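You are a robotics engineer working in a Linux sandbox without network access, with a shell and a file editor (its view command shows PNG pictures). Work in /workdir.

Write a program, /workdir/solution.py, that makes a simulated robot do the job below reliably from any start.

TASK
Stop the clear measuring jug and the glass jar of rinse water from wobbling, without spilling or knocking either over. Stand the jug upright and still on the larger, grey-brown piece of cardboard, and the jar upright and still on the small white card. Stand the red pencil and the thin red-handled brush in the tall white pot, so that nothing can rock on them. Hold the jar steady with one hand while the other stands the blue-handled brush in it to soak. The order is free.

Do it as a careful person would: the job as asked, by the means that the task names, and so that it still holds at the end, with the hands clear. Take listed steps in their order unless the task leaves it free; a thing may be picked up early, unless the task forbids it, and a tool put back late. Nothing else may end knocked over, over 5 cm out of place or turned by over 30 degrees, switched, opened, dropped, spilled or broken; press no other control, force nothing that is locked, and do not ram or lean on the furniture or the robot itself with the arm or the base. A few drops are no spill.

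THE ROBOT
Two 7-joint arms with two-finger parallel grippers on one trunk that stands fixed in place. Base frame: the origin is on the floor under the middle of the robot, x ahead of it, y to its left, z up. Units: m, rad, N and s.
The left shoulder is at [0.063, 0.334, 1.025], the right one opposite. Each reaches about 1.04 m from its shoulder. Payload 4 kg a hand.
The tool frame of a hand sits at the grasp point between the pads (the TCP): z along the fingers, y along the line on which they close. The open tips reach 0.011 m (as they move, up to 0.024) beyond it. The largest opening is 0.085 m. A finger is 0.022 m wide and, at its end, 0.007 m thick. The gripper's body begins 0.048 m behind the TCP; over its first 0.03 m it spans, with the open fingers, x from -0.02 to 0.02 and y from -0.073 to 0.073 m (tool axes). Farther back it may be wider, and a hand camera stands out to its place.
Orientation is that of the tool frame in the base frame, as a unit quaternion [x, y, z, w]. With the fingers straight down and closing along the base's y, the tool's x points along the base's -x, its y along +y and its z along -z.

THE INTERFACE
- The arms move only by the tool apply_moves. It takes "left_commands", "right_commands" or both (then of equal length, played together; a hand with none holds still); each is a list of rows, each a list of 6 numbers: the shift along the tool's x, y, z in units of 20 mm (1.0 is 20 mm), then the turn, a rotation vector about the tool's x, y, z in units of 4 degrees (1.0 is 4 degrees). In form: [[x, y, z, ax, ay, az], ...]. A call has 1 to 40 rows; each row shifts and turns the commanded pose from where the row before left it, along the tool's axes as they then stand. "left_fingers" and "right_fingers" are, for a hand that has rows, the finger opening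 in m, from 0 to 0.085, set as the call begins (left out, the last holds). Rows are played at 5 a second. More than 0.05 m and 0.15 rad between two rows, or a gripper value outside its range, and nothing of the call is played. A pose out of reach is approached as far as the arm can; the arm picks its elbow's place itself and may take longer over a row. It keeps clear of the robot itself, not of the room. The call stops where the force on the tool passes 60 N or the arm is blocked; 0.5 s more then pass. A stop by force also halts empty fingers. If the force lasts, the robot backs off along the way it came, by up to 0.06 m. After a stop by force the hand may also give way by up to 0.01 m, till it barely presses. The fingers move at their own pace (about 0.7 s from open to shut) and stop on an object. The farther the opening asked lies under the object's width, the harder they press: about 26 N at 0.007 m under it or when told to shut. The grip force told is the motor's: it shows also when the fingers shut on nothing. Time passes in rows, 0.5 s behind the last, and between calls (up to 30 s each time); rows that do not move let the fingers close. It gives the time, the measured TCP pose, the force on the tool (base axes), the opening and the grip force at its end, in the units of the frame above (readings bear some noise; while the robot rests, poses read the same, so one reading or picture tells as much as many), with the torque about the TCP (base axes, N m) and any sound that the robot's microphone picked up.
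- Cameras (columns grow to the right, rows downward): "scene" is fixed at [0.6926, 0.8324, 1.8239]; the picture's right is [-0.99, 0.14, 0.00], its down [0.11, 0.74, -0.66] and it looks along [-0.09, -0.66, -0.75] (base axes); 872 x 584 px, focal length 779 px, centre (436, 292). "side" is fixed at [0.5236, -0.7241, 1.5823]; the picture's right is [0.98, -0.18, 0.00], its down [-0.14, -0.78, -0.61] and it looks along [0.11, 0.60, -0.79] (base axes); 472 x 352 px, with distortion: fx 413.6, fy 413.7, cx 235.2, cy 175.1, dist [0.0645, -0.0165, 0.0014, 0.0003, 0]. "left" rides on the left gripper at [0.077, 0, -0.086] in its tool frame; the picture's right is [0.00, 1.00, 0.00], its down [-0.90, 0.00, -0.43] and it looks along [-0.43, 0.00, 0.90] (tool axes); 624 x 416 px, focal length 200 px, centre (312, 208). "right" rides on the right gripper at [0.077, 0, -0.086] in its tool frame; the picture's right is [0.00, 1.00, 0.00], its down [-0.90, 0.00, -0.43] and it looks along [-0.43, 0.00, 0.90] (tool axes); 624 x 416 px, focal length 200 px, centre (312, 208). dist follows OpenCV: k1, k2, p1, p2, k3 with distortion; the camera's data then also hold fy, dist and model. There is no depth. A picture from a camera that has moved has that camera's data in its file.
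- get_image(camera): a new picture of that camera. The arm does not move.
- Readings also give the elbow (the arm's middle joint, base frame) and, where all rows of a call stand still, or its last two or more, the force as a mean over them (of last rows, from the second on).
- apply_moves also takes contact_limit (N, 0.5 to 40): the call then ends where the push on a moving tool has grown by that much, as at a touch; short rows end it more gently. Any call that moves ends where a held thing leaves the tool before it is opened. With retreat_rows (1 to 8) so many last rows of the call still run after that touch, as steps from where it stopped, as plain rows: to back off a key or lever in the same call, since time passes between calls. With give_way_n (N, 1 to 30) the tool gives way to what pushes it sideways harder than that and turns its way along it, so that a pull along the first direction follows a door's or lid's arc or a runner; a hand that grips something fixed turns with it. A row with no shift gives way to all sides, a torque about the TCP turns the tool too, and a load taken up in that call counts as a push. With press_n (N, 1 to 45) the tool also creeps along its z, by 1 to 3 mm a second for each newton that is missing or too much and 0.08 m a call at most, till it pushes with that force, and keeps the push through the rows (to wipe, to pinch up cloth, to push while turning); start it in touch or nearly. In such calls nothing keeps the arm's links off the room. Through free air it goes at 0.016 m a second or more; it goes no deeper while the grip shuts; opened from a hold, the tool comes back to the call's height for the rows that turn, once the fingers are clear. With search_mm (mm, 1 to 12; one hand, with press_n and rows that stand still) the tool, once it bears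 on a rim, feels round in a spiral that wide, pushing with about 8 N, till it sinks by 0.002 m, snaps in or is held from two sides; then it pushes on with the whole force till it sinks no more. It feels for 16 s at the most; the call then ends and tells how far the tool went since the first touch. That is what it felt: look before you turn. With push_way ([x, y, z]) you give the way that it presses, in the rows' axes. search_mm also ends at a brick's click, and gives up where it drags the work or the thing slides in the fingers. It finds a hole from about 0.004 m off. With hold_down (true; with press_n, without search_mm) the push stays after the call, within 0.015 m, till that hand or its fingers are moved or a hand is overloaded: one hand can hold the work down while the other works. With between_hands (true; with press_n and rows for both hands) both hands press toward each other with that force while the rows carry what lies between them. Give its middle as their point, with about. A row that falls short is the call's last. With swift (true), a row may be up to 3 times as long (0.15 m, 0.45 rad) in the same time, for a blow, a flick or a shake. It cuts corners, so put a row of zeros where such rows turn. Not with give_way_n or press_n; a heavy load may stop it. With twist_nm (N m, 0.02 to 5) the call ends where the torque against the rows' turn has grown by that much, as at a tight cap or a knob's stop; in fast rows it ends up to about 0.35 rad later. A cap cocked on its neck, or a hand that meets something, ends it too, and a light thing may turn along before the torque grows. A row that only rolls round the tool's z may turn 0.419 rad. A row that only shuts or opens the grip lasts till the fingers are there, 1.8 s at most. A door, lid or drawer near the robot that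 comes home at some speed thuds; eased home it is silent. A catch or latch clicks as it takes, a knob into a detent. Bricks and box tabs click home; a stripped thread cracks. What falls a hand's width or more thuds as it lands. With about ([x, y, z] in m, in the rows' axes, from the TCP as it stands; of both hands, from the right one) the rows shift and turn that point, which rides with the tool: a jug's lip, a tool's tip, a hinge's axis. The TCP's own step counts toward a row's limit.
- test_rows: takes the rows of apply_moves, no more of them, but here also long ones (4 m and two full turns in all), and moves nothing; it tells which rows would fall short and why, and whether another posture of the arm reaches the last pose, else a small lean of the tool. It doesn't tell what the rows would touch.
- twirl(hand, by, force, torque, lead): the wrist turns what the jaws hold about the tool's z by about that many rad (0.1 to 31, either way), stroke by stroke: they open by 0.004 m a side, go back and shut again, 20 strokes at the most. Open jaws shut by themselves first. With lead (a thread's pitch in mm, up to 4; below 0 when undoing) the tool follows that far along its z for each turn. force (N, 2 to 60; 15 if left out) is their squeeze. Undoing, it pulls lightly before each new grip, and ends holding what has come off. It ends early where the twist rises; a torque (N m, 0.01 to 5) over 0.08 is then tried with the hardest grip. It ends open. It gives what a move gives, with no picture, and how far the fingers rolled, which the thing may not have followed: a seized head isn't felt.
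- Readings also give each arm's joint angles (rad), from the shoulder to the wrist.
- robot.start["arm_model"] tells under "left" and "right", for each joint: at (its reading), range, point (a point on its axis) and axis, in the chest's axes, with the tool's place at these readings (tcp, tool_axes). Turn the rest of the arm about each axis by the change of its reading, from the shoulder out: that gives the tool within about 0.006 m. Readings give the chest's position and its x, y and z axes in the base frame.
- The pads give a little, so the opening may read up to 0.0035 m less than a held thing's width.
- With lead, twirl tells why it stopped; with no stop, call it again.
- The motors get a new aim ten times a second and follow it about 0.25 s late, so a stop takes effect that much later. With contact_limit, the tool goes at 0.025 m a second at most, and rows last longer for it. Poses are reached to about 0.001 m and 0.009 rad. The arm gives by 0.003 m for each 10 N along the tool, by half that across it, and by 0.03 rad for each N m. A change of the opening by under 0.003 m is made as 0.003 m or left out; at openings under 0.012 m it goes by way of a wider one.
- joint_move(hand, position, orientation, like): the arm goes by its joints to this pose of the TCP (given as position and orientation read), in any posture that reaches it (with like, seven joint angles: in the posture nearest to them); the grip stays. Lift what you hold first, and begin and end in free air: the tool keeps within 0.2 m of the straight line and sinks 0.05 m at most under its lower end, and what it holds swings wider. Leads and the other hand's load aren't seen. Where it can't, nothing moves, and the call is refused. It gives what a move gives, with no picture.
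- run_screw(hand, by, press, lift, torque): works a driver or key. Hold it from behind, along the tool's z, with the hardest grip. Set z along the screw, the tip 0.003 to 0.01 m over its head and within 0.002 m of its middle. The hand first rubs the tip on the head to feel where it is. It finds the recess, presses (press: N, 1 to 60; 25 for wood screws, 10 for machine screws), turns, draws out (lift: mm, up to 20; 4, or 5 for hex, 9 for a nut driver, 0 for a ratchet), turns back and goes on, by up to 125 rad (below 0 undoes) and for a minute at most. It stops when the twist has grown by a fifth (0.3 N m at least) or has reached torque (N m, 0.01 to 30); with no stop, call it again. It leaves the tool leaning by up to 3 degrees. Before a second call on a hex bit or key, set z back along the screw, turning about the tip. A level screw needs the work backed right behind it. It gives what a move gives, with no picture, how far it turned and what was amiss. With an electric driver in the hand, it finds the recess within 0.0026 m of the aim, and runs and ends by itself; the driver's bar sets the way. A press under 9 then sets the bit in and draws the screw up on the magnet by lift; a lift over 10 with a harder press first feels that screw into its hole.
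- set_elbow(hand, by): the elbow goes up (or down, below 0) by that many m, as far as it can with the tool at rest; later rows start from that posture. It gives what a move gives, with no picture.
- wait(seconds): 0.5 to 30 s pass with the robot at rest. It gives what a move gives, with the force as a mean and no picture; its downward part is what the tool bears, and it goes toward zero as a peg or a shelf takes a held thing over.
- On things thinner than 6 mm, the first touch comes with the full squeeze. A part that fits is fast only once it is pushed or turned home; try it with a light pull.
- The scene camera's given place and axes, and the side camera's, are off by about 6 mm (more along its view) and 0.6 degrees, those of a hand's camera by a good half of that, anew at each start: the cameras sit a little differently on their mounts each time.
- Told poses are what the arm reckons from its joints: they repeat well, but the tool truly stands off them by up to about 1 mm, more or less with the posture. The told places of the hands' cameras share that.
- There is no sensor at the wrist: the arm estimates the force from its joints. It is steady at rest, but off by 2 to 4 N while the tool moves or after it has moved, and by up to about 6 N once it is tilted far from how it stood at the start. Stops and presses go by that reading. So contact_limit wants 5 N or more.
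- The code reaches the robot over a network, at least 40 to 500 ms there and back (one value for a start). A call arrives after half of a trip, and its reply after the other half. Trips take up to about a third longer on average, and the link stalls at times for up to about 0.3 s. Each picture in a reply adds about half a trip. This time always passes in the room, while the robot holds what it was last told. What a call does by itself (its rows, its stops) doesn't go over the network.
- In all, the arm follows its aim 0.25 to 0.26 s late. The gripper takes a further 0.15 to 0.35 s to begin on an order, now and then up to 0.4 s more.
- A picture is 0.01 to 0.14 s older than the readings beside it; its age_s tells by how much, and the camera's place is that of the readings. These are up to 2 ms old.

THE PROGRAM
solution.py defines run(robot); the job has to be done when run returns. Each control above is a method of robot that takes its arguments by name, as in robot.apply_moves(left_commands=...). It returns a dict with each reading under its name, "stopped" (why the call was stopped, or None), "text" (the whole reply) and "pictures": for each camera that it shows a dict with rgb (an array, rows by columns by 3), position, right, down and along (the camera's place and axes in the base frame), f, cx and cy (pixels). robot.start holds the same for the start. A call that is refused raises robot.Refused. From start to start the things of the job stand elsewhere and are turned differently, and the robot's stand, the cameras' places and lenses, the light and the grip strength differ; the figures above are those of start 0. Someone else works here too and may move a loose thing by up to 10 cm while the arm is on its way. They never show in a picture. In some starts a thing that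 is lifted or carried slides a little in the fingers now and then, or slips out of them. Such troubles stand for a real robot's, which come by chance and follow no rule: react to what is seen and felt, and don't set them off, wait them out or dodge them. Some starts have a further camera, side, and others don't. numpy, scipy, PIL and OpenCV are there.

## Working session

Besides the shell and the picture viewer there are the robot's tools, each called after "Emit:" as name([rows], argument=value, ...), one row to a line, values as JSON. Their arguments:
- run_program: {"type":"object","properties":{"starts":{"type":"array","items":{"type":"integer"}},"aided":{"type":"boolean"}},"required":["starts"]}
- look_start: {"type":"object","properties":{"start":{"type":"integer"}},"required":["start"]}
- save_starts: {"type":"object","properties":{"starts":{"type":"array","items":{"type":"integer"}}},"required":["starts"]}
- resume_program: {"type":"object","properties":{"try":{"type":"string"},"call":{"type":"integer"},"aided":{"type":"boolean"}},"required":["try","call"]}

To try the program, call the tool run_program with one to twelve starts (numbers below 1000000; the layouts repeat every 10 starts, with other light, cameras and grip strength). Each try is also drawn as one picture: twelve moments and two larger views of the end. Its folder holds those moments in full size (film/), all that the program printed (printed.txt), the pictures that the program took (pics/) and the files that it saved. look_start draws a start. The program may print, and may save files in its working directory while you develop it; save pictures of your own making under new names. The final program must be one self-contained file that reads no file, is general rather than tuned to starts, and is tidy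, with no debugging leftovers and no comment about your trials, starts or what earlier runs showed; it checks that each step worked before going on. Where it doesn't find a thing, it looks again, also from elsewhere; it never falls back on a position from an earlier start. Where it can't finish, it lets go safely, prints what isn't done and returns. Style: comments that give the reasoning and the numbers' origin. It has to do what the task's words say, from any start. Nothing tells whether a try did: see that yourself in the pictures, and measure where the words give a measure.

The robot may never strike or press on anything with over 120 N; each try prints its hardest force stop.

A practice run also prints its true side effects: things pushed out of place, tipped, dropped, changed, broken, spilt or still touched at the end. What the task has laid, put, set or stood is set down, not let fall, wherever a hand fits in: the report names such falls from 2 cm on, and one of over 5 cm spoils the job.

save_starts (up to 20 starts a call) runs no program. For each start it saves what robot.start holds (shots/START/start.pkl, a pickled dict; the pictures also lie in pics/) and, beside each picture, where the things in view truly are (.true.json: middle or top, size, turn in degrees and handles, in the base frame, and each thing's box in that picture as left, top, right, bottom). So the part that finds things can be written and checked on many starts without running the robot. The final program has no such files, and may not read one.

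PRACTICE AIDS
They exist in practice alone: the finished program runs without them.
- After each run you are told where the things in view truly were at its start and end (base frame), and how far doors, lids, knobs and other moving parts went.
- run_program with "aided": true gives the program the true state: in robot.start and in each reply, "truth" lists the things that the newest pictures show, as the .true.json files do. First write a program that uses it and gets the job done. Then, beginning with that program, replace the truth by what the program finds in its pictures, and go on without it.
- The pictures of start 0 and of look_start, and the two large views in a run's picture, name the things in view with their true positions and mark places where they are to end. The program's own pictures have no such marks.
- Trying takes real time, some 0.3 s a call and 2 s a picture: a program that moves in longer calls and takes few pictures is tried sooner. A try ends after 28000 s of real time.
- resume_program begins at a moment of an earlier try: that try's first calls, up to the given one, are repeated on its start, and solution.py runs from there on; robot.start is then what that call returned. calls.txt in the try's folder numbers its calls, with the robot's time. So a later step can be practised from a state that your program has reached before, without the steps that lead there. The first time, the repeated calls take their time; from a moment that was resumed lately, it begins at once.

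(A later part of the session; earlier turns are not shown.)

```bash
cd /workdir; cat src/c_view.py src/d_things.py
```

```text
# ---------------------------------------------------------------- pictures

# Channels of a View. Logarithms of colour ratios stay the same in light and in shade.
PALE, RED, DARK, SEEN = range(4)
# The part of the table that the arms can reach, in x and y.
AREA = np.array([[0.28, 1.10], [-0.64, 0.64]])


def sample(image, pixels):
    """The image read between its pixels, at positions (..., 2)."""
    flat = np.clip(pixels.reshape(-1, 2), -1, 4000).astype(np.float32)
    padded = np.pad(flat, ((0, -len(flat) % 1024), (0, 0))).reshape(-1, 1024, 2)   # remap wants 2-D
    values = cv2.remap(image, padded, None, cv2.INTER_LINEAR, borderMode=cv2.BORDER_REPLICATE)
    return values.reshape(-1, *image.shape[2:])[:len(flat)].reshape(pixels.shape[:-1] + image.shape[2:])


def project(camera, points):
    """The pixel positions of points (..., 3)."""
    axes = np.float32([camera["right"], camera["down"], camera["along"]])
    local = (points.reshape(-1, 3).astype(np.float32) - np.float32(camera["position"])) @ axes.T
    scale = np.float32(camera["f"]) / np.maximum(local[:, 2:], np.float32(1e-3))
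    centre = np.float32([camera["cx"] - 0.5, camera["cy"] - 0.5])   # counted from pixel middles
    return (local[:, :2] * scale + centre).reshape(points.shape[:-1] + (2,))


def blur(image, sigma):
    return cv2.GaussianBlur(image, (0, 0), sigma)


def grid(*axes):
    return np.stack(np.meshgrid(*axes, indexing="ij"), axis=-1)


def plane(height, pitch):
    """Points (rows, columns, 3) of a level plane over the AREA."""
    return grid(np.arange(*AREA[0], pitch), np.arange(*AREA[1], pitch), [height])[:, :, 0]


def climb(score, start, steps, rounds=4):
    """The best of score (rows of parameters -> values) near start, by a pattern search whose
    steps halve. A parameter with no step stays as it is."""
    best, steps = np.array(start, float), np.array(steps, float)
    moves = np.array(list(itertools.product(*[(0, -1, 1) if s else (0,) for s in steps])))
    moves = moves[np.abs(moves).sum(axis=1) <= 2]
    for _ in range(rounds):
        for _ in range(12):
            values = score(best + moves * steps)
            if values.argmax() == 0:
                break
            best = best + moves[values.argmax()] * steps
        steps /= 2
    return best, float(values.max())


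class View:
    """A hand camera's picture, as channels that tell the things from the yellow wood."""

    def __init__(self, picture, hand, tool, balls):
        """balls: centres and radii round the camera's own hand, and round the other arm."""
        self.picture, self.hand, self.tool, self.balls = picture, hand, tool, balls
        r, g, b = np.moveaxis(np.log(blur(picture["rgb"].astype(np.float32), 0.7) + 8), 2, 0)
        self.image = np.dstack([b - (r + g) / 2, r - g, -(r + g + b) / 3, np.ones_like(r)])

    def mounted(self, error):
        """Correct the camera for how it sits on its mount (shift and turn in the tool frame),
        and mark what the robot hides."""
        told, R = self.picture, self.tool[:3, :3]
        turn = Rotation.from_rotvec(R @ error[3:])
        self.position = told["position"] + R @ error[:3]
        self.camera = c = dict(told, position=self.position,
                               **{k: turn.apply(told[k]) for k in ("right", "down", "along")})
        down, right = np.indices(self.image.shape[:2], np.float32)[..., None] + 0.5
        rays = unit(c["f"] * c["along"] + (right - c["cx"]) * c["right"] + (down - c["cy"]) * c["down"])
        own, other = (self.covered(rays.astype(np.float32), *balls) for balls in self.balls)
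        palm = down[..., 0] - c["cy"] > 0.58 * c["f"]   # begins 30 degrees below the camera's axis
        hidden = np.maximum.accumulate(own, axis=0) | palm | other   # the hand fills all below its outline
        self.image[..., SEEN] = ndimage.binary_erosion(~hidden, iterations=3)
        return self

    def covered(self, rays, centres, radii):
        to = centres - self.position
        distance = np.linalg.norm(to, axis=1)
        apart = distance > radii + 0.02   # leaves out the camera's own housing
        return (rays @ np.float32(to[apart].T) > np.sqrt(distance[apart] ** 2 - radii[apart] ** 2)).any(axis=2)

    def unmasked(self):
        """For a vessel in the camera's own hand, which stands in front of the fingers."""
        view = copy.copy(self)
        view.image = np.dstack([self.image[..., :SEEN], np.ones_like(self.image[..., SEEN])])
        return view

    def at(self, points):
        """The channels (..., 4) where the points show."""
        return sample(self.image, project(self.camera, points))


def shift_from_fingers(views):
    """How far a hand's camera sits from its told place. The open pads (as pictured: 19 mm
    wide, 8 mm thick) are colourless against the wood in the mean of its pictures, and their
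    outline stands where the camera's true place puts it."""
    rgb = np.mean([view.picture["rgb"] for view in views], axis=0).astype(np.float32)
    yellow = blur(rgb[..., :2].mean(axis=2) - rgb[..., 2], 0.7)
    x, y, z = 0.0095, OPEN / 2, finger_reach(OPEN)
    corners = np.array([(x, y + 0.008, z - 0.005), (x, y + 0.008, z), (x, y, z), (-x, y, z), (-x, y, z - 0.033)])
    share = np.linspace(0.15, 0.85, 8)[:, None]
    edge = np.vstack([a + share * (b - a) for a, b in zip(corners, corners[1:])])
    outward = np.repeat([(0, 1, 0), (0, 0, 1), (0, -1, 0), (0, -1, 0)], len(share), axis=0) * 0.0007
    edge, outward = (np.vstack([v, v * (1, -1, 1)]) for v in (edge, outward))

    def contrast(shifts):
        outer, inner = (sample(yellow, project(views[0].picture, transform(views[0].tool, side - shifts[:, None])))
                        for side in (edge + outward, edge - outward))
        return np.tanh((outer - inner) / 40).mean(axis=1)

    shifts = grid(*[np.arange(-0.012, 0.0121, 0.0008)] * 3).reshape(-1, 3)   # over three times the told error
    return climb(contrast, shifts[contrast(shifts).argmax()], [0.0004] * 3)[0]


def grain_matches(views, table):
    """Rows (view, view, point, point): where two views put the same scratch or spot of the
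    table top, found by tracking between their maps of that plane."""
    pitch, window = 0.0015, (25, 25)
    points, maps, matches = plane(table, pitch), [], []
    for view in views:
        channels = view.at(points)
        detail = channels[..., DARK] - blur(channels[..., DARK], 4)
        detail /= np.sqrt(blur(detail ** 2, 6) + 1e-4)
        maps.append((np.uint8(np.clip(128 + 40 * detail, 0, 255)),
                     cv2.erode(np.uint8(channels[..., SEEN] > 0.99), np.ones(window))))
    for (i, (first, seen_first)), (j, (second, seen_second)) in itertools.combinations(enumerate(maps), 2):
        spots = cv2.goodFeaturesToTrack(first, 150, 0.05, 15, mask=seen_first & seen_second, blockSize=11)
        if spots is None:
            continue
        tracked = cv2.calcOpticalFlowPyrLK(first, second, spots, None, winSize=window, maxLevel=1)[0]
        for a, b in zip(spots[:, 0], tracked[:, 0]):
            if np.abs(a - b).max() < 10 and cv2.matchTemplate(
                    cv2.getRectSubPix(first, window, a), cv2.getRectSubPix(second, window, b),
                    cv2.TM_CCOEFF_NORMED)[0, 0] > 0.7:
                matches.append([i, j] + [c for p in (a, b) for c in (*(AREA[:, 0] + p[::-1] * pitch), table)])
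    return np.array(matches)


def calibrate(views):
    """The mounting error of each hand's camera and the height of the table, such that all
    views agree on the table top and the fingers stay where they are seen."""
    hands = ("left", "right")
    shifts = np.array([shift_from_fingers([v for v in views if v.hand == hand]) for hand in hands])
    hand = np.array([hands.index(view.hand) for view in views])
    tools = np.array([view.tool[:3, :3] for view in views])
    for view, h in zip(views, hand):
        view.mounted(np.r_[shifts[h], 0, 0, 0])
    places = np.array([view.position for view in views])
    desk = 0.75   # the usual height of a desk; only where the search begins
    matches = grain_matches(views, desk)
    to_fingertips = np.array([-0.068, 0, 0.097])   # from the camera, in the tool frame

    def residuals(mm):
        change, table = mm[:12].reshape(2, 6) / 1000, desk + mm[12] / 1000
        hits = []
        for k, point in ((matches[:, 0].astype(int), matches[:, 2:5]), (matches[:, 1].astype(int), matches[:, 5:])):
            shift, turn = (np.einsum("nij,nj->ni", tools[k], c[hand[k]]) for c in (change[:, :3], change[:, 3:]))
            origin, ray = places[k] + shift, point - places[k]
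            ray = ray + np.cross(turn, ray)
            hits.append(origin[:, :2] + ray[:, :2] * (table - origin[:, 2:]) / ray[:, 2:])
        fingers = change[:, :3] + np.cross(change[:, 3:], to_fingertips)
        # The fingers' outline is as sure as some thirty matches.
        return 1000 * np.r_[(hits[0] - hits[1]).ravel(), np.tile(fingers.ravel(), 30)]

    mm = least_squares(residuals, np.zeros(13), loss="cauchy", f_scale=0.5).x
    errors = mm[:12].reshape(2, 6) / 1000 + np.pad(shifts, ((0, 0), (0, 3)))
    return dict(zip(hands, errors)), desk + mm[12] / 1000


class Template:
    """A thing's outline in its own frame, as parts (points, normals, channel, contrast, width).
    Without a width a part is an edge, and the channel is higher by about the contrast behind
    it than before it. With one it is a line that stands out so against both sides. The absent
    parts count against the thing where they show."""

    def __init__(self, *parts, absent=()):
        rows = np.float32([(*point, *(side * normal), channel, sign * contrast, width, sign)
                           for sign, group in ((1, parts), (-1, absent))
                           for points, normals, channel, contrast, width in group
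                           for side in ((1, -1) if width else (1,))
                           for point, normal in zip(points, np.broadcast_to(normals, np.shape(points)))])
        self.points, self.normals, self.channel = rows[:, :3], rows[:, 3:6], rows[:, 6].astype(int)
        self.contrast, self.width, self.due = rows[:, 7], rows[:, 8:9], rows[:, 9] > 0

    def beyond(self, x):
        """The part of the outline that lies beyond this x."""
        part = Template.__new__(Template)
        part.__dict__ = {name: value[self.points[:, 0] > x] for name, value in vars(self).items()}
        return part

    def fit(self, views, poses, spread=0.0):
        """For a stack of poses, how well the views bear the outline out: about 0.75 if all of
        it shows as due, 0 by chance. The channels are read spread away from each edge, which
        is the misplacement that is put up with, and never less than 1.2 mm or 1.5 pixels."""
        poses, index = np.float32(poses), np.arange(len(self.points))
        marks = transform(poses, self.points[::len(index) // 4])
        total, weight = np.zeros((2, len(poses), len(index)), np.float32)
        for view in views:
            shown = view.at(marks)[..., SEEN].any(axis=1)
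            if not shown.any():
                continue
            pixel = np.linalg.norm(marks[shown].mean(axis=1) - view.position, axis=1) / view.camera["f"]
            step = np.float32(max(spread, 0.0012, 1.5 * np.median(pixel)))
            inner = view.at(transform(poses[shown], self.points - self.normals * step * (self.width == 0)))
            outer = view.at(transform(poses[shown], self.points + self.normals * (step + self.width / 2)))
            rise = (inner[:, index, self.channel] - outer[:, index, self.channel]) / self.contrast
            # Near views count for more; a strong edge counts little more than a due one.
            seen = inner[..., SEEN] * outer[..., SEEN] / pixel[:, None] ** 2
            total[shown] += seen * rise / (0.3 + np.abs(rise))
            weight[shown] += seen
        evidence = np.minimum(total / (weight + 1), self.due)   # an absent part can only count against
        # What no view shows is given part of the benefit of the doubt.
        return evidence.sum(axis=1) / np.where(weight > 0, 1, 0.35)[:, self.due].sum(axis=1)

# ---------------------------------------------------------------- the things
# Sizes and contrasts are as measured in calibrated close pictures of each thing.
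# A thing's place is a row: x, y, height of its lowest point, yaw, lean to x, lean to y.

def circle(radius, height, channel, contrast, width=0.0, count=36):
    return ring(radius, height, count), ring(1, 0, count), channel, contrast, width


def segment(start, end, count, normal, channel, contrast, width=0.0):
    return np.linspace(start, end, count), np.array(normal, float), channel, contrast, width


def offsets(x=(0,), y=(0,), height=(0,), yaw=(0,), lean_x=(0,), lean_y=(0,)):
    return grid(x, y, height, yaw, lean_x, lean_y).reshape(-1, 6).astype(float)


def nudges(shifts, shift, leans=0, lean=0):
    """That many steps of shift and of lean to every side."""
    shifts, leans = np.arange(-shifts, shifts + 1) * shift, np.arange(-leans, leans + 1) * lean
    return offsets(shifts, shifts, lean_x=leans, lean_y=leans)


class Kind:
    """How one thing looks and how it is searched for. The search begins on a grid of that
    pitch; each stage (template, spread, offsets, keep) tries the offsets on the places that
    the stage before has kept, and the best are then refined with those steps. The body is
    points on the thing; sure is the score above which it counts as found."""

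    def __init__(self, name, body, outline, sure, pitch, stages, steps, foot=0.0):
        self.name, self.body, self.outline, self.sure, self.foot = name, body, outline, sure, foot
        self.pitch, self.stages, self.steps = pitch, stages, steps
        self.lifted = outline   # what it is known by when it is off the table

    def poses(self, places):
        lean = np.radians(np.column_stack([-places[:, 5], places[:, 4], np.zeros(len(places))]))
        T = np.tile(np.eye(4), (len(places), 1, 1))
        T[:, :3, :3] = (Rotation.from_rotvec(lean) * Rotation.from_rotvec(np.radians(places[:, 3:4]) * UP)).as_matrix()
        T[:, :3, 3] = places[:, :3] + self.foot * np.sin(np.linalg.norm(lean, axis=1))[:, None] * UP
        return T

    def pose(self, place):
        return self.poses(place[None])[0]

    def fit(self, template, views, places, spread=0.0):
        return np.concatenate([template.fit(views, self.poses(part), spread)
                               for part in np.array_split(places, 1 + len(places) // 5000)])

    def refine(self, views, place):
        for spread in (0.003, 0.0):
            place, score = climb(lambda p: self.fit(self.outline, views, p, spread), place, self.steps)
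        return place, score

    def settle(self, views, place):
        """The last step of the search."""
        return self.refine(views, place)

    def search(self, views, table, area=AREA):
        """Likely places in the area with their scores, the best first."""
        places = offsets(np.arange(*area[0], self.pitch), np.arange(*area[1], self.pitch), [table])
        for template, spread, tries, keep in self.stages:
            places = (places[:, None] + tries).reshape(-1, 6)
            scores = self.fit(template, views, places, spread)
            order = np.argsort(-scores)
            # Only the best of each small cell is kept, so that one false blob can't fill the list.
            cells = np.round(places[order, :2] / (4 * self.pitch))
            places = places[order[np.sort(np.unique(cells, axis=0, return_index=True)[1])[:keep]]]
        return sorted((self.settle(views, place) for place in places), key=lambda found: -found[1])

    def match(self, template, view, poses, spread):
        return template.fit([view], poses, spread)

    def best_pose(self, template, views, poses, tries, steps, doubt=0.0):
        """The best pose of a family, and its score. poses turns rows of parameters into poses,
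        the best of the tries are refined, and doubt is taken off for each unit of a parameter.
        Of several views, two have to bear the pose out."""
        def score(rows, spread=0.0):
            fits = np.sort([self.match(template, view, poses(rows), spread) for view in views], axis=0)
            return fits[-2:].min(axis=0) - (np.abs(rows) * doubt).sum(axis=1)

        best, value = max((climb(score, row, steps) for row in tries[np.argsort(-score(tries, 0.002))[:5]]),
                          key=lambda found: found[1])
        return poses(best[None])[0], value

    def in_hand(self, view, tool, hold):
        """The thing's pose in the tool frame, and its score. Between flat pads it can only
        slide and swivel in their plane; a little shift across allows for the camera's error."""
        def poses(rows):
            T = np.tile(np.eye(4), (len(rows), 1, 1))
            T[:, :3, :3] = Rotation.from_rotvec(np.radians(rows[:, 3:]) * (0, 1, 0)).as_matrix()
            T[:, :3, 3] = rows[:, :3]
            return tool @ T @ hold

        slides = np.arange(-0.028, 0.029, 0.004)
        tries = grid(slides, (-0.002, 0, 0.002), slides, np.arange(-30, 30.1, 1.5)).reshape(-1, 4)
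        T, score = self.best_pose(self.lifted, [view], poses, tries, [0.002, 0.001, 0.002, 0.7], (5, 10, 1.5, 0.008))
        return np.linalg.inv(tool) @ T, score


def sheet(name, length, width, contrast):
    """A flat card: paler than the wood along all four sides."""
    def sides(count):
        x, y, z = length / 2, width / 2, 0.001
        return Template(*[part for s in (1, -1) for part in (
            segment((-0.9 * x, s * y, z), (0.9 * x, s * y, z), count, (0, s, 0), PALE, contrast),
            segment((s * x, -0.85 * y, z), (s * x, 0.85 * y, z), count, (s, 0, 0), PALE, contrast))])

    blob = Template(circle(0.55 * length, 0, PALE, contrast, count=12))
    body = grid(np.linspace(-length, length, 9) / 2, np.linspace(-width, width, 6) / 2, [0.0]).reshape(-1, 3)
    return Kind(name, body, sides(10), 0.52, 0.006,
                [(blob, 0.3 * length, offsets(), 80),
                 (sides(4), 0.007, offsets(*[np.arange(-2, 3) * 0.007] * 2, yaw=np.arange(0, 180, 10)), 3)],
                [0.003, 0.003, 0, 3, 0, 0])


class Stick(Kind):
    """A pencil or brush. Its x runs from the end that goes down into the pot or jar, at 0, to
    its length. Bands are (from, to, width, channel, contrast); the longest is the handle."""

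    def __init__(self, name, length, thickness, bands):
        self.length, self.thickness = length, thickness
        parts = []
        for start, end, width, channel, contrast in bands:
            count = max(3, int((end - start) / 0.007))
            first, last = (start + 0.003, 0, 0), (end - 0.003, 0, 0)
            parts.append(segment(first, last, count, (0, 1, 0), channel, contrast, width))
            parts += [segment((x, -0.001, 0), (x, 0.001, 0), 3, (s, 0, 0), channel, contrast)
                      for x, s in ((start, -1), (end, 1))]
        start, end, width, channel, contrast = max(bands, key=lambda band: band[1] - band[0])

        def line(first, last, count):
            return segment((first, 0, 0), (last, 0, 0), count, (0, 1, 0), channel, contrast, width)

        spot = Template((np.zeros((4, 3)), heading(np.arange(0, 180, 45)), channel, contrast, width))
        # The handle's colour must not run on beyond the ends.
        outline = Template(*parts, absent=[line(-0.03, -0.004, 5), line(length + 0.004, length + 0.03, 5)])
        super().__init__(name, np.linspace((0, 0, 0), (length, 0, 0), 24), outline, 0.52, 0.0025,
                         [(spot, 0.003, offsets(), 150),
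                          (Template(line(-0.04, 0.04, 8)), 0.003, offsets(yaw=np.arange(0, 180, 3)), 12)],
                         [0.0015, 0.0015, 0, 1, 0, 0])
        self.lifted = Template(line(start, end, 24))   # only the handle stands out against anything

    def search(self, views, table, area=AREA):
        return super().search(views, table + self.thickness / 2, area)

    def settle(self, views, place):
        """The place is somewhere along the stick, either way round: slide to where the bands fit."""
        tries = np.array([place + np.r_[-slide * heading(place[3] + turn), turn, 0, 0]
                          for turn in (-2, 0, 2, 178, 180, 182) for slide in np.arange(-0.01, self.length, 0.003)])
        return self.refine(views, tries[self.fit(self.outline, views, tries, 0.003).argmax()])

    def match(self, template, view, poses, spread):
        """A stick that is off the table shows its sides square to the line of sight."""
        facing = poses.copy()
        facing[:, :3, 1] = unit(np.cross(view.position - poses[:, :3, 3], poses[:, :3, 0]))
        return template.fit([view], facing, spread)

    def in_hand(self, view, tool, hold):
        """A slide along the handle hardly shows; it is left to the touch at the vessel's floor."""
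        seen, score = super().in_hand(view, tool, hold)
        return seen @ pose([np.linalg.inv(seen)[0, 3] - np.linalg.inv(hold)[0, 3], 0, 0]), score

    def standing(self, views, centre, mouth):
        """Pose and score of the stick in a vessel, by where it meets the floor and the mouth.
        Mostly it leans on the rim, but a flat end can also keep it upright."""
        def poses(rows):
            ends = rows.reshape(-1, 2, 2)
            ends = ends / np.maximum(1, np.linalg.norm(ends, axis=2, keepdims=True) / radius)
            T = np.tile(np.eye(4), (len(rows), 1, 1))
            T[:, :3, 3] = centre + np.column_stack([ends[:, 0], np.full(len(rows), mouth.floor)])
            T[:, :3, 0] = unit(np.column_stack([ends[:, 1] - ends[:, 0], np.full(len(rows), depth)]))
            return T

        def disc(count):
            points = grid(*[np.linspace(-radius, radius, count)] * 2).reshape(-1, 2)
            return points[np.hypot(*points.T) < 1.05 * radius]

        radius, depth = mouth.radius - self.thickness / 2, mouth.height - mouth.floor
        leaning = [np.r_[foot, top[:2]] for foot in disc(9) for top in ring(radius, 0, 60)]
        tries = np.vstack([leaning, np.tile(disc(17), 2)])
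        return self.best_pose(self.outline.beyond(depth), views, poses, tries, [0.003, 0.003, 0.0015, 0.0015])


CARDBOARD = sheet("cardboard", 0.150, 0.090, 0.15)
CARD = sheet("white card", 0.110, 0.070, 0.35)

# The pencil goes in eraser first and the thin brush handle first, which spares point and hairs.
PENCIL = Stick("pencil", 0.172, 0.0075, [(0.0, 0.022, 0.007, PALE, 0.2), (0.022, 0.156, 0.007, RED, 0.25)])
THIN_BRUSH = Stick("thin brush", 0.189, 0.006, [(0.0, 0.137, 0.005, RED, 0.3), (0.137, 0.169, 0.005, PALE, 0.2),
                                                (0.169, 0.187, 0.003, DARK, 0.3)])
BLUE_BRUSH = Stick("blue brush", 0.253, 0.008, [(0.0, 0.033, 0.010, RED, -0.3), (0.033, 0.05, 0.008, PALE, 0.2),
                                                (0.05, 0.253, 0.007, PALE, 0.5)])

POT_RADIUS, POT_HEIGHT = 0.030, 0.125
POT_OUTLINE = Template(circle(POT_RADIUS + 0.001, POT_HEIGHT, PALE, 0.3), circle(0.0255, POT_HEIGHT, DARK, 0.4),
                       circle(0.029, POT_HEIGHT, DARK, -0.3, 0.003, count=18))
POT = Kind("pot", tube(POT_RADIUS, POT_RADIUS, POT_HEIGHT), POT_OUTLINE, 0.42, 0.004,
           [(POT_OUTLINE, 0.004, offsets(), 4)], [0.002, 0.002, 0, 0, 0, 0])

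# The jar shows by the dark ring of its lip and by its dark green water, 45 mm deep.
JAR_RADIUS, JAR_HEIGHT = 0.032, 0.085
JAR_WATER = circle(0.0305, 0.038, RED, -0.15, count=18)
JAR_OUTLINE = Template(circle(0.028, JAR_HEIGHT - 0.001, DARK, 0.3, 0.002), JAR_WATER,
                       circle(0.0295, 0.045, DARK, 0.3, count=18))
JAR = Kind("jar", tube(JAR_RADIUS, JAR_RADIUS, JAR_HEIGHT), JAR_OUTLINE, 0.42, 0.004,
           [(Template(JAR_WATER), 0.005, offsets(), 12), (JAR_OUTLINE, 0.0, nudges(4, 0.002), 4)],
           [0.002, 0.002, 0, 0, 0, 0], foot=JAR_RADIUS)

# The jug is nearly invisible, but its bottom, rim and handle are a little less yellow than
# the wood behind them, and on the cardboard its bottom is brighter. Its x points to the spout.
JUG_FOOT, JUG_RIM, JUG_HEIGHT = 0.049, 0.059, 0.145
JUG_BOTTOM = circle(JUG_FOOT, 0.004, PALE, 0.1), circle(JUG_FOOT - 0.001, 0.004, DARK, -0.1, count=12)
OUTWARD = ring(1, 0, 48)
SPOUT = 0.012 * np.clip(1 - np.abs((np.arange(48) * 7.5 + 180) % 360 - 180) / 40, 0, 1)[:, None] ** 1.5
JUG_LIP = (JUG_RIM + SPOUT) * OUTWARD + UP * JUG_HEIGHT
JUG_OUTLINE = Template(
    *JUG_BOTTOM, (JUG_LIP[::2], OUTWARD[::2], PALE, 0.05, 0.002),
    (JUG_LIP + 0.0015 * OUTWARD, OUTWARD, PALE, 0.05, 0.0),
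    *[segment((-0.066, s * 0.0105, 0.14), (-0.088, s * 0.0105, 0.14), 8, (0, s, 0), PALE, 0.08) for s in (1, -1)])
JUG_ROUND = Template(*JUG_BOTTOM, circle(JUG_RIM + 0.0015, JUG_HEIGHT, PALE, 0.05),
                     circle(JUG_RIM, JUG_HEIGHT, PALE, 0.05, 0.002, count=18))
JUG_HANDLE = grid([-0.08, -0.1], [-0.01, 0.01], np.linspace(0.03, JUG_HEIGHT, 9)).reshape(-1, 3)
JUG = Kind("jug", np.vstack([tube(JUG_FOOT, JUG_RIM, JUG_HEIGHT), JUG_HANDLE]), JUG_OUTLINE, 0.36, 0.005,
           [(Template(JUG_BOTTOM[0]), 0.005, offsets(), 150), (JUG_ROUND, 0.004, nudges(0, 0, 3, 3), 20),
            (JUG_ROUND, 0.0, nudges(2, 0.002, 1, 1.5), 8), (JUG_OUTLINE, 0.0, offsets(yaw=np.arange(0, 360, 4)), 3)],
           [0.002, 0.002, 0, 4, 1, 1], foot=JUG_FOOT)

# Small glasses are no part of the job, but stand in the way and show no silhouette.
GLASS_OUTLINE = Template(circle(0.020, 0.050, DARK, 0.25, 0.002, count=24), circle(0.017, 0.004, PALE, 0.1, count=12))
GLASS = Kind("glass", tube(0.022, 0.022, 0.05), GLASS_OUTLINE, 0.36, 0.003,
             [(GLASS_OUTLINE, 0.0, offsets(), 10)], [0.0015, 0.0015, 0, 0, 0, 0])

THINGS = (JUG, JAR, POT, CARDBOARD, CARD, BLUE_BRUSH, THIN_BRUSH, PENCIL)
Mouth = namedtuple("Mouth", "radius height floor")
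MOUTHS = {POT: Mouth(0.026, POT_HEIGHT, 0.006), JAR: Mouth(0.026, JAR_HEIGHT, 0.005)}
BASES = {JUG: CARDBOARD, JAR: CARD}
HOMES = {THIN_BRUSH: POT, PENCIL: POT, BLUE_BRUSH: JAR}   # the long brush last: it stands out far
GOALS = {**BASES, **HOMES}
```

```bash
cd /workdir; cat src/e_clutter.py src/f_space.py src/g_room.py
```

```text
def silhouettes(view, points):
    """For a map of the table's plane: where the view shows it, and where it shows something
    other than wood. The wood's own paleness, which sheen and shade change slowly, is what is
    left when all that is narrower than 0.24 m has been wiped out."""
    channels = view.at(points)
    seen = channels[..., SEEN] > 0.99
    pale, red = (np.where(seen, channels[..., c] - np.median(channels[seen, c]), 0) for c in (PALE, RED))
    odd = (pale - ndimage.grey_opening(blur(pale, 1), size=61) > 0.13) | (np.abs(red) > 0.12)
    return np.dstack([seen, ndimage.binary_dilation(ndimage.binary_closing(odd, iterations=2)) & seen])


def find_clutter(views, table, known):
    """Points in whatever stands on the table besides the known points. Space is free where
    the views look through it onto wood."""
    pitch = 0.004
    points = plane(table, pitch)
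    feet = points[::2, ::2].reshape(-1, 3)
    footprints = cKDTree(known[:, :2])
    feet = feet[footprints.query(feet[:, :2])[0] > 0.02]
    voxels = feet[:, None] + np.arange(0.004, 0.25, 0.008)[:, None] * UP
    votes = 0
    for view in views:
        eye = view.position
        behind = eye[:2] + (voxels[..., :2] - eye[:2]) * (eye[2] - table) / (eye[2] - voxels[..., 2:])
        maps = np.pad(np.float32(silhouettes(view, points)), ((1, 1), (1, 1), (0, 0)))
        votes = votes + (sample(maps, ((behind - AREA[:, 0]) / pitch + 1)[..., ::-1]) > 0.5)
    looks, hits = np.moveaxis(votes, 2, 0)
    # One view in five may be wrong, and nothing floats.
    solid = np.logical_and.accumulate((hits >= 2) & (hits >= 0.8 * looks), axis=1)
    # What fills most of the table's width is the floor beyond its edge: no obstacle, so flat.
    row = np.unique(feet[:, 0], return_inverse=True)[1]
    off_table = ndimage.binary_dilation(np.bincount(row, solid[:, 0]) > 0.6 * np.bincount(row))
    solid[off_table[row], 1:] = False
    glasses = [GLASS.body + place[:3] for place, score in GLASS.search(views, table)
               if score > GLASS.sure and footprints.query(place[:2])[0] > 0.015]
    return np.vstack([voxels[solid]] + glasses)


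# ---------------------------------------------------------------- planning

WRIST = 0.31    # from the TCP back to the wrist joint, by the arm model
ROOMY = 0.03    # a gap that is wide enough for all errors of sight and of the arm together
NO_LOAD = np.zeros((0, 3))
# The hands' cameras don't see what hangs above them, such as the desk lamp's head, which the
# scene camera shows over a far corner. The arms keep out of all beyond this x, +-y and z.
OVERHEAD = np.array([0.72, 0.54, 1.18])

# A way to do something: its cost, the tool poses that straight moves pass, and points on
# what the hand carries (in the tool frame). A cost of 1 is as bad as brushing past a thing.
Option = namedtuple("Option", "cost path load", defaults=[NO_LOAD])
Plan = namedtuple("Plan", "cost arm path posture")


def load_points(kind, hold):
    return transform(hold, kind.body[::1 + len(kind.body) // 40])


class Space:
    """The free space round one arm."""

    def __init__(self, arm, obstacles, table):
        self.arm, self.tree, self.table = arm, cKDTree(obstacles), table

    def gaps(self, centres, radii):
        nearest = np.minimum(self.tree.query(centres, distance_upper_bound=0.1)[0], 0.1)
        return np.minimum(nearest, (OVERHEAD - np.abs(centres)).max(axis=-1)) - radii

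    def hand_gaps(self, tools, opening, load, working):
        """The least gap round hand and load at each tool pose. At work, the pads and the load
        are meant to come down to the table. The trunk and the arms' bases stand at x < 0.12."""
        balls = hand_balls(opening)
        hand, load = transform(tools, balls[:, :3]), transform(tools, load)
        over_table = hand[..., 2] - balls[:, 3] - self.table + working * 0.04 * (np.arange(len(balls)) < 4)
        return np.concatenate([self.gaps(hand, balls[:, 3]), over_table, hand[..., 0] - balls[:, 3] - 0.12,
                               self.gaps(load, 0.0), load[..., 2] - self.table + working * 0.04], axis=-1).min(axis=-1)

    def link_gaps(self, q):
        """The least gap round the arm in each posture. A mast stands between the shoulders."""
        centres = self.arm.links(q)
        to_mast = np.hypot(centres[..., 0] - 0.03, centres[..., 1]) - 0.06
        return np.min([self.gaps(centres, 0.0), centres[..., 2] - self.table, to_mast], axis=(0, 2)) - LINK_RADIUS

    def choose(self, options, opening, stay=False):
        """The Plan for the best option that the arm can follow without touching anything, or
        None. With stay, the arm begins from the posture that it has."""
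        arm = self.arm
        costs, paths, loads = (np.array(column) for column in zip(*options))
        spans = np.linalg.norm(paths[..., :3, 3] - WRIST * paths[..., :3, 2] - arm.points[1], axis=2)
        # Beyond 0.73 m the arm is straight; under 0.28 m it folds onto itself.
        index = np.flatnonzero((spans.max(axis=1) < 0.728) & (spans.min(axis=1) > 0.28))
        if not len(index):
            return None
        poses = [paths[index, 0]]
        for a, b in zip(paths[index].swapaxes(0, 1), paths[index].swapaxes(0, 1)[1:]):
            count = int(np.ceil(np.linalg.norm(a[:, :3, 3] - b[:, :3, 3], axis=1).max() / 0.025 + 0.5))
            poses += [blend(a, b, step / count) for step in range(1, count + 1)]
        poses = np.array(poses)
        gaps = self.hand_gaps(poses, opening, loads[index], True)
        gaps[0] = np.minimum(gaps[0], self.hand_gaps(poses[0], arm.opening, NO_LOAD, True))   # as it arrives
        costs = costs[index] + tightness(gaps) + 10 * np.maximum(spans[index].max(axis=1) - 0.69, 0)

        # The best are tried from postures with the wrist bent either way and rolled three ways.
        wrists = [REST + (0, 0, 0, 0, 0, bend, roll) for bend in (0, -1.6) for roll in (-2, 0, 2)]
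        seeds = [arm.joints] if stay else wrists
        tried = np.repeat(np.argsort(costs)[:60], len(seeds))
        seeds = np.tile(seeds, (len(tried) // len(seeds), 1))
        first, miss = arm.solve(poses[0, tried], seeds, 40, None if stay else seeds)
        track = [first]
        for targets in poses[1:, tried]:
            q, error = arm.solve(targets, track[-1], 5)
            track, miss = track + [q], np.maximum(miss, error)
        track = np.array(track)
        to_limit = np.minimum(track - arm.low, arm.high - track).min(axis=(0, 2))
        link_gaps = self.link_gaps(track.reshape(-1, 7)).reshape(track.shape[:2])
        costs = (costs[tried] + tightness(link_gaps) + 2 * np.maximum(0.3 - to_limit, 0)
                 + 0.1 * np.ptp(track, axis=0).max(axis=1) + 0.05 * np.abs(first - REST).max(axis=1)
                 + 0.01 * np.abs(first - arm.joints).sum(axis=1))
        costs += sum(2 * (np.abs(first - posture).max(axis=1) < 0.5) for posture in arm.shunned)
        costs[(miss > 0.002) | (to_limit < 0.05)] = np.inf
        best = costs.argmin()
        if np.isfinite(costs[best]):
            return Plan(costs[best], arm, list(paths[index[tried[best]]]), first[best])

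    def route(self, goal):
        """Postures that lead to the goal by straight joint moves: the shortest free way through
        postures with the hand lifted over the direct way, and others scattered round them."""
        arm = self.arm
        load = load_points(arm.held, arm.hold) if arm.held else NO_LOAD

        def gaps(q):
            return np.minimum(self.hand_gaps(arm.forward(q)[0], arm.opening, load, False), self.link_gaps(q))

        @functools.cache
        def is_free(i, j):
            q = np.linspace(nodes[i], nodes[j], 3 + int(np.abs(nodes[i] - nodes[j]).max() / 0.05))
            # Near an end it may be as tight as that end is.
            away = np.abs(q[:, None] - ends).max(axis=2)
            return (gaps(q) >= np.minimum(ROOMY, (end_gaps - 0.003 + 0.05 * away).min(axis=1))).all()

        ends = np.array([arm.joints, goal])
        end_gaps, direct = gaps(ends), np.linspace(*ends, 5)
        lifts = [(0, 0, 0.06), (0, 0, 0.14), (0, 0, 0.25), (0, 0.15 * arm.side, 0.15), (0.15, 0, 0.15), (-0.1, 0, 0.15)]
        targets = np.array([shifted(T, lift) for T in arm.forward(direct)[0] for lift in lifts])
        nodes = arm.solve(targets, np.repeat(direct, len(lifts), axis=0), 25)[0]
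        scattered = nodes + np.random.default_rng(0).normal(0, 0.25, (2, *nodes.shape))
        nodes = np.vstack([nodes, *np.clip(scattered, arm.low + 0.1, arm.high - 0.1)])
        nodes = np.vstack([ends, nodes[gaps(nodes) > ROOMY]])
        lengths = 0.5 + np.linalg.norm(nodes[:, None] - nodes, axis=2)
        while True:   # legs are only checked once they lie on the shortest way that is left
            total, before = dijkstra(lengths, directed=False, indices=1, return_predecessors=True)
            if not np.isfinite(total[0]):
                raise NoWay(f"the {arm.name} arm has no free way")
            way = [0]
            while way[-1] != 1:
                way.append(before[way[-1]])
            barred = [leg for leg in zip(way, way[1:]) if not is_free(*sorted(leg))]
            if not barred:
                return nodes[way[1:]]
            for i, j in barred:
                lengths[i, j] = lengths[j, i] = 0


def tightness(gaps):
    """The cost of the gaps (steps, n) along each of n ways."""
    short = np.clip(1 - gaps / ROOMY, 0, None) ** 2
    return np.where(gaps.min(axis=0) > 0, short.max(axis=0) + short.mean(axis=0), np.inf)


# ---------------------------------------------------------------- the room

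BALL = unit(np.array([p for p in itertools.product((-1.0, 0.0, 1.0), repeat=3) if any(p)]))
# Where a hand looks from to see its half of the table: x, y to its own side, z and pitch.
# The hands stay above 1.03 m, well over anything that stands on a desk.
LOOKOUTS = np.array([(0.42, 0.40, 1.12, 75), (0.50, 0.13, 1.06, 80), (0.76, 0.13, 1.06, 65), (0.68, 0.38, 1.06, 75)])
PARKED = (0.36, 0.56, 1.14, 75)   # out of the other arm's way
WATCH = 0.14   # how far round its last place a thing is searched for; it is moved by up to 0.1


def station_pose(arm, station):
    x, y, z, pitch = station
    return aimed([x, y * arm.side, z], 0, pitch)


def looks_at(point, pitches, cost):
    """Options for a hand to see the point from 0.3 m or a little more; cost rates the level
    direction of the look. The point lies 10 degrees off the fingers' direction, clear of the
    fingers and of the picture's border."""
    options = []
    for azimuth, pitch, distance in itertools.product(range(0, 360, 15), pitches, (0.3, 0.4)):
        T = aimed(point, azimuth, pitch)
        to_point = np.array([0.077, 0, -0.086]) + distance * np.array([-0.17, 0, 0.98])   # by way of the camera
        options.append(Option(cost(heading(azimuth)) + 5 * (distance - 0.3), [shifted(T, -T[:3, :3] @ to_point)]))
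    return options


class Room:
    """What the robot knows of its surroundings, and how it finds out more."""

    def __init__(self, robot):
        self.robot, self.readings = robot, dict(robot.start)
        self.arms = [Arm(robot, name, self.readings) for name in ("left", "right")]
        self.mounts, self.table = None, 0.75   # until calibrate has measured both
        self.poses = {}     # of the things that have been found and are not in a hand
        self.places = {}    # of those among them that rest on the table
        self.clutter = NO_LOAD
        self.surveys = 0

    def other(self, arm):
        return self.arms[arm is self.arms[0]]

    def is_home(self, stick):
        return stick in self.poses and stick not in self.places

    def points(self, kind):
        return transform(self.poses[kind], kind.body)

    def middle(self, kind):
        return self.points(kind).mean(axis=0)

    def put(self, kind, place):
        self.places[kind], self.poses[kind] = place, kind.pose(place)

    def forget(self, kind):
        self.poses.pop(kind, None)
        self.places.pop(kind, None)

    # -- moving about

    def space(self, arm, ignore=None, postures=None):
        """The space left by all but the ignored thing, and by the other arm in those postures or
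        else as it stands. Flat things and lying sticks, all under 12 mm, count as table."""
        other, clutter = self.other(arm), self.clutter
        if ignore in self.poses and len(clutter):   # what seems to touch a thing is blur of the outline
            clutter = clutter[cKDTree(self.points(ignore)).query(clutter)[0] > 0.012]
        points = [clutter] + [self.points(kind) for kind in self.poses if kind is not ignore]
        for q in [other.joints] if postures is None else postures:
            centres, radii = other.balls(q)
            points.append((centres[:, None] + radii[:, None, None] * BALL).reshape(-1, 3))
            if other.held:
                points.append(transform(other.forward(q[None])[0][0] @ other.hold, other.held.body))
        points = np.vstack(points)
        return Space(arm, points[points[:, 2] > self.table + 0.012], self.table)

    def plan(self, what, options, opening, arms, ignore=None, stay=False):
        """The best Plan. arms gives for each arm that may be used what it costs to use it."""
        plans = [self.space(arm, ignore).choose(options, opening, stay) for arm in arms if options]
        if not any(plans):
            raise Setback(f"there is no room to {what}")
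        return min(filter(None, plans), key=lambda plan: plan.cost + arms[plan.arm])

    def travel(self, arm, posture):
        try:
            for via in self.space(arm).route(posture):
                arm.swing(via)
        except NoWay:
            arm.shunned.append(posture)
            raise

    def reach(self, what, options, opening, arms, ignore=None):
        """Bring an arm to the start of the best option that it has a way to. Gives the Plan."""
        for _ in range(5):
            plan = self.plan(what, options, opening, arms, ignore)
            with contextlib.suppress(NoWay):
                self.travel(plan.arm, plan.posture)
                return plan
        raise Setback(f"there is no way to {what}")

    def go(self, arm, station):
        T = station_pose(arm, station)
        if gap(arm.pose, T)[0] > 0.01:
            self.travel(arm, arm.solve(T[None], REST[None], 50, REST)[0][0])

    def park(self):
        """Both arms to their sides. The higher hand goes first, unless the other bars its way."""
        first, second = sorted(self.arms, key=lambda arm: -arm.pose[2, 3])
        with contextlib.suppress(NoWay):
            self.go(first, PARKED)
        self.go(second, PARKED)
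        self.go(first, PARKED)

    # -- looking

    def view(self, arm, picture):
        hand, other = hand_balls(arm.opening), self.other(arm)
        balls = (transform(arm.pose, hand[:, :3]), hand[:, 3]), other.balls(other.joints)
        view = View(picture, arm.name, arm.pose, balls)
        return view.mounted(self.mounts[arm.name]) if self.mounts else view

    def look(self, arm):
        reply = self.robot.get_image(camera=arm.name)
        self.readings.update(reply)
        return self.view(arm, reply["pictures"][arm.name])

    def look_from(self, arm, options):
        self.reach("look", options, OPEN, {arm: 0})
        return self.look(arm)

    def spot(self, kind, views, reach=WATCH):
        """Search the views for a thing on the table, within reach of where it was last or, with
        no reach, all over. Tells whether it was found."""
        area = self.middle(kind)[:2, None] + (-reach, reach) if reach else AREA
        found = [(score, place) for place, score in kind.search(views, self.table, area)
                 if not self.mistaken(kind, views, place)]
        if kind in self.places:
            place, score = kind.refine(views, self.places[kind])
            found.append((score + 0.08, place))   # most things stay where they are
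        score, place = max(found, key=lambda pair: pair[0], default=(0, None))
        if score > kind.sure:
            self.put(kind, place)
        return score > kind.sure

    def mistaken(self, kind, views, place):
        """The pencil and the thin brush look alike, but for the brush's long head."""
        if kind not in (PENCIL, THIN_BRUSH):
            return False
        brush = THIN_BRUSH.settle(views, place)[0]
        has_head = THIN_BRUSH.fit(THIN_BRUSH.outline.beyond(0.163), views, brush[None])[0] > 0.45
        middle = transform(kind.pose(place), kind.body).mean(axis=0)
        on_brush = THIN_BRUSH in self.places and np.linalg.norm(self.middle(THIN_BRUSH) - middle) < 0.02
        return not has_head if kind is THIN_BRUSH else has_head or on_brush

    def spot_at_home(self, stick, views):
        """Search the views for a stick that stands in its vessel. Tells whether it was found."""
        vessel = HOMES[stick]
        T, score = stick.standing(views, self.poses[vessel][:3, 3], MOUTHS[vessel])
        if score > 0.4:
            self.forget(stick)
            self.poses[stick] = T
        return score > 0.4

    def inspect(self, kind, test, arm=None):
        """Look closely at where a thing is thought to be, from two to four sides, until the
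        views pass the test. Tells whether they did. The pot is looked at from lower down, or
        the sticks in it would be seen end on."""
        point, views = self.middle(kind) + 0.04 * UP, []
        if arm is None:
            self.park()
            arm = self.arms[int(point[1] < 0)]
        ahead = heading(bearing(point - arm.points[1]) + 30 * (self.surveys % 3 - 1))

        def cost(way):
            """Looking away from the shoulder is easiest. But one stick can hide another, so
            each look should differ by 60 degrees from those before."""
            earlier = [heading(bearing(point - view.position)) for view in views]
            return (1 - way @ ahead) / 2 + sum(6 * max(0, way @ other - 0.5) for other in earlier)

        for _ in range(4):
            views.append(self.look_from(arm, looks_at(point, (35, 45) if kind is POT else (70, 55), cost)))
            if len(views) > 1 and test(views):
                return True
        return False

    def find(self, kind):
        """Look closely for a thing that the survey has not shown on the table: round where it
        was last, and in its vessel."""
        if kind in self.places and self.inspect(kind, lambda views: self.spot(kind, views)):
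            return
        self.forget(kind)
        if self.surveys > 1 and HOMES.get(kind) in self.poses:
            self.inspect(HOMES[kind], lambda views: self.spot_at_home(kind, views))

    def survey(self):
        """Look over the whole table with both hands, each time from other places, and find
        everything afresh."""
        views = [] if self.mounts else [self.view(arm, self.robot.start["pictures"][arm.name]) for arm in self.arms]
        aside = np.r_[0.05 * heading(140.0 * self.surveys), 0] * (self.surveys > 0)
        self.surveys += 1
        self.park()
        for arm in self.arms:
            for lookout in LOOKOUTS + aside:
                self.go(arm, lookout)
                views.append(self.look(arm))
            self.go(arm, PARKED)
        if not self.mounts:
            self.mounts, self.table = calibrate(views)
            for view in views:
                view.mounted(self.mounts[view.hand])
        missing = [kind for kind in THINGS if not self.spot(kind, views, None)]
        known = [self.points(kind) for kind in self.poses if kind not in missing or self.is_home(kind)]
        self.clutter = find_clutter(views, self.table, np.vstack(known + [np.zeros((1, 3))]))
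        for kind in missing:
            self.find(kind)
        self.park()
```

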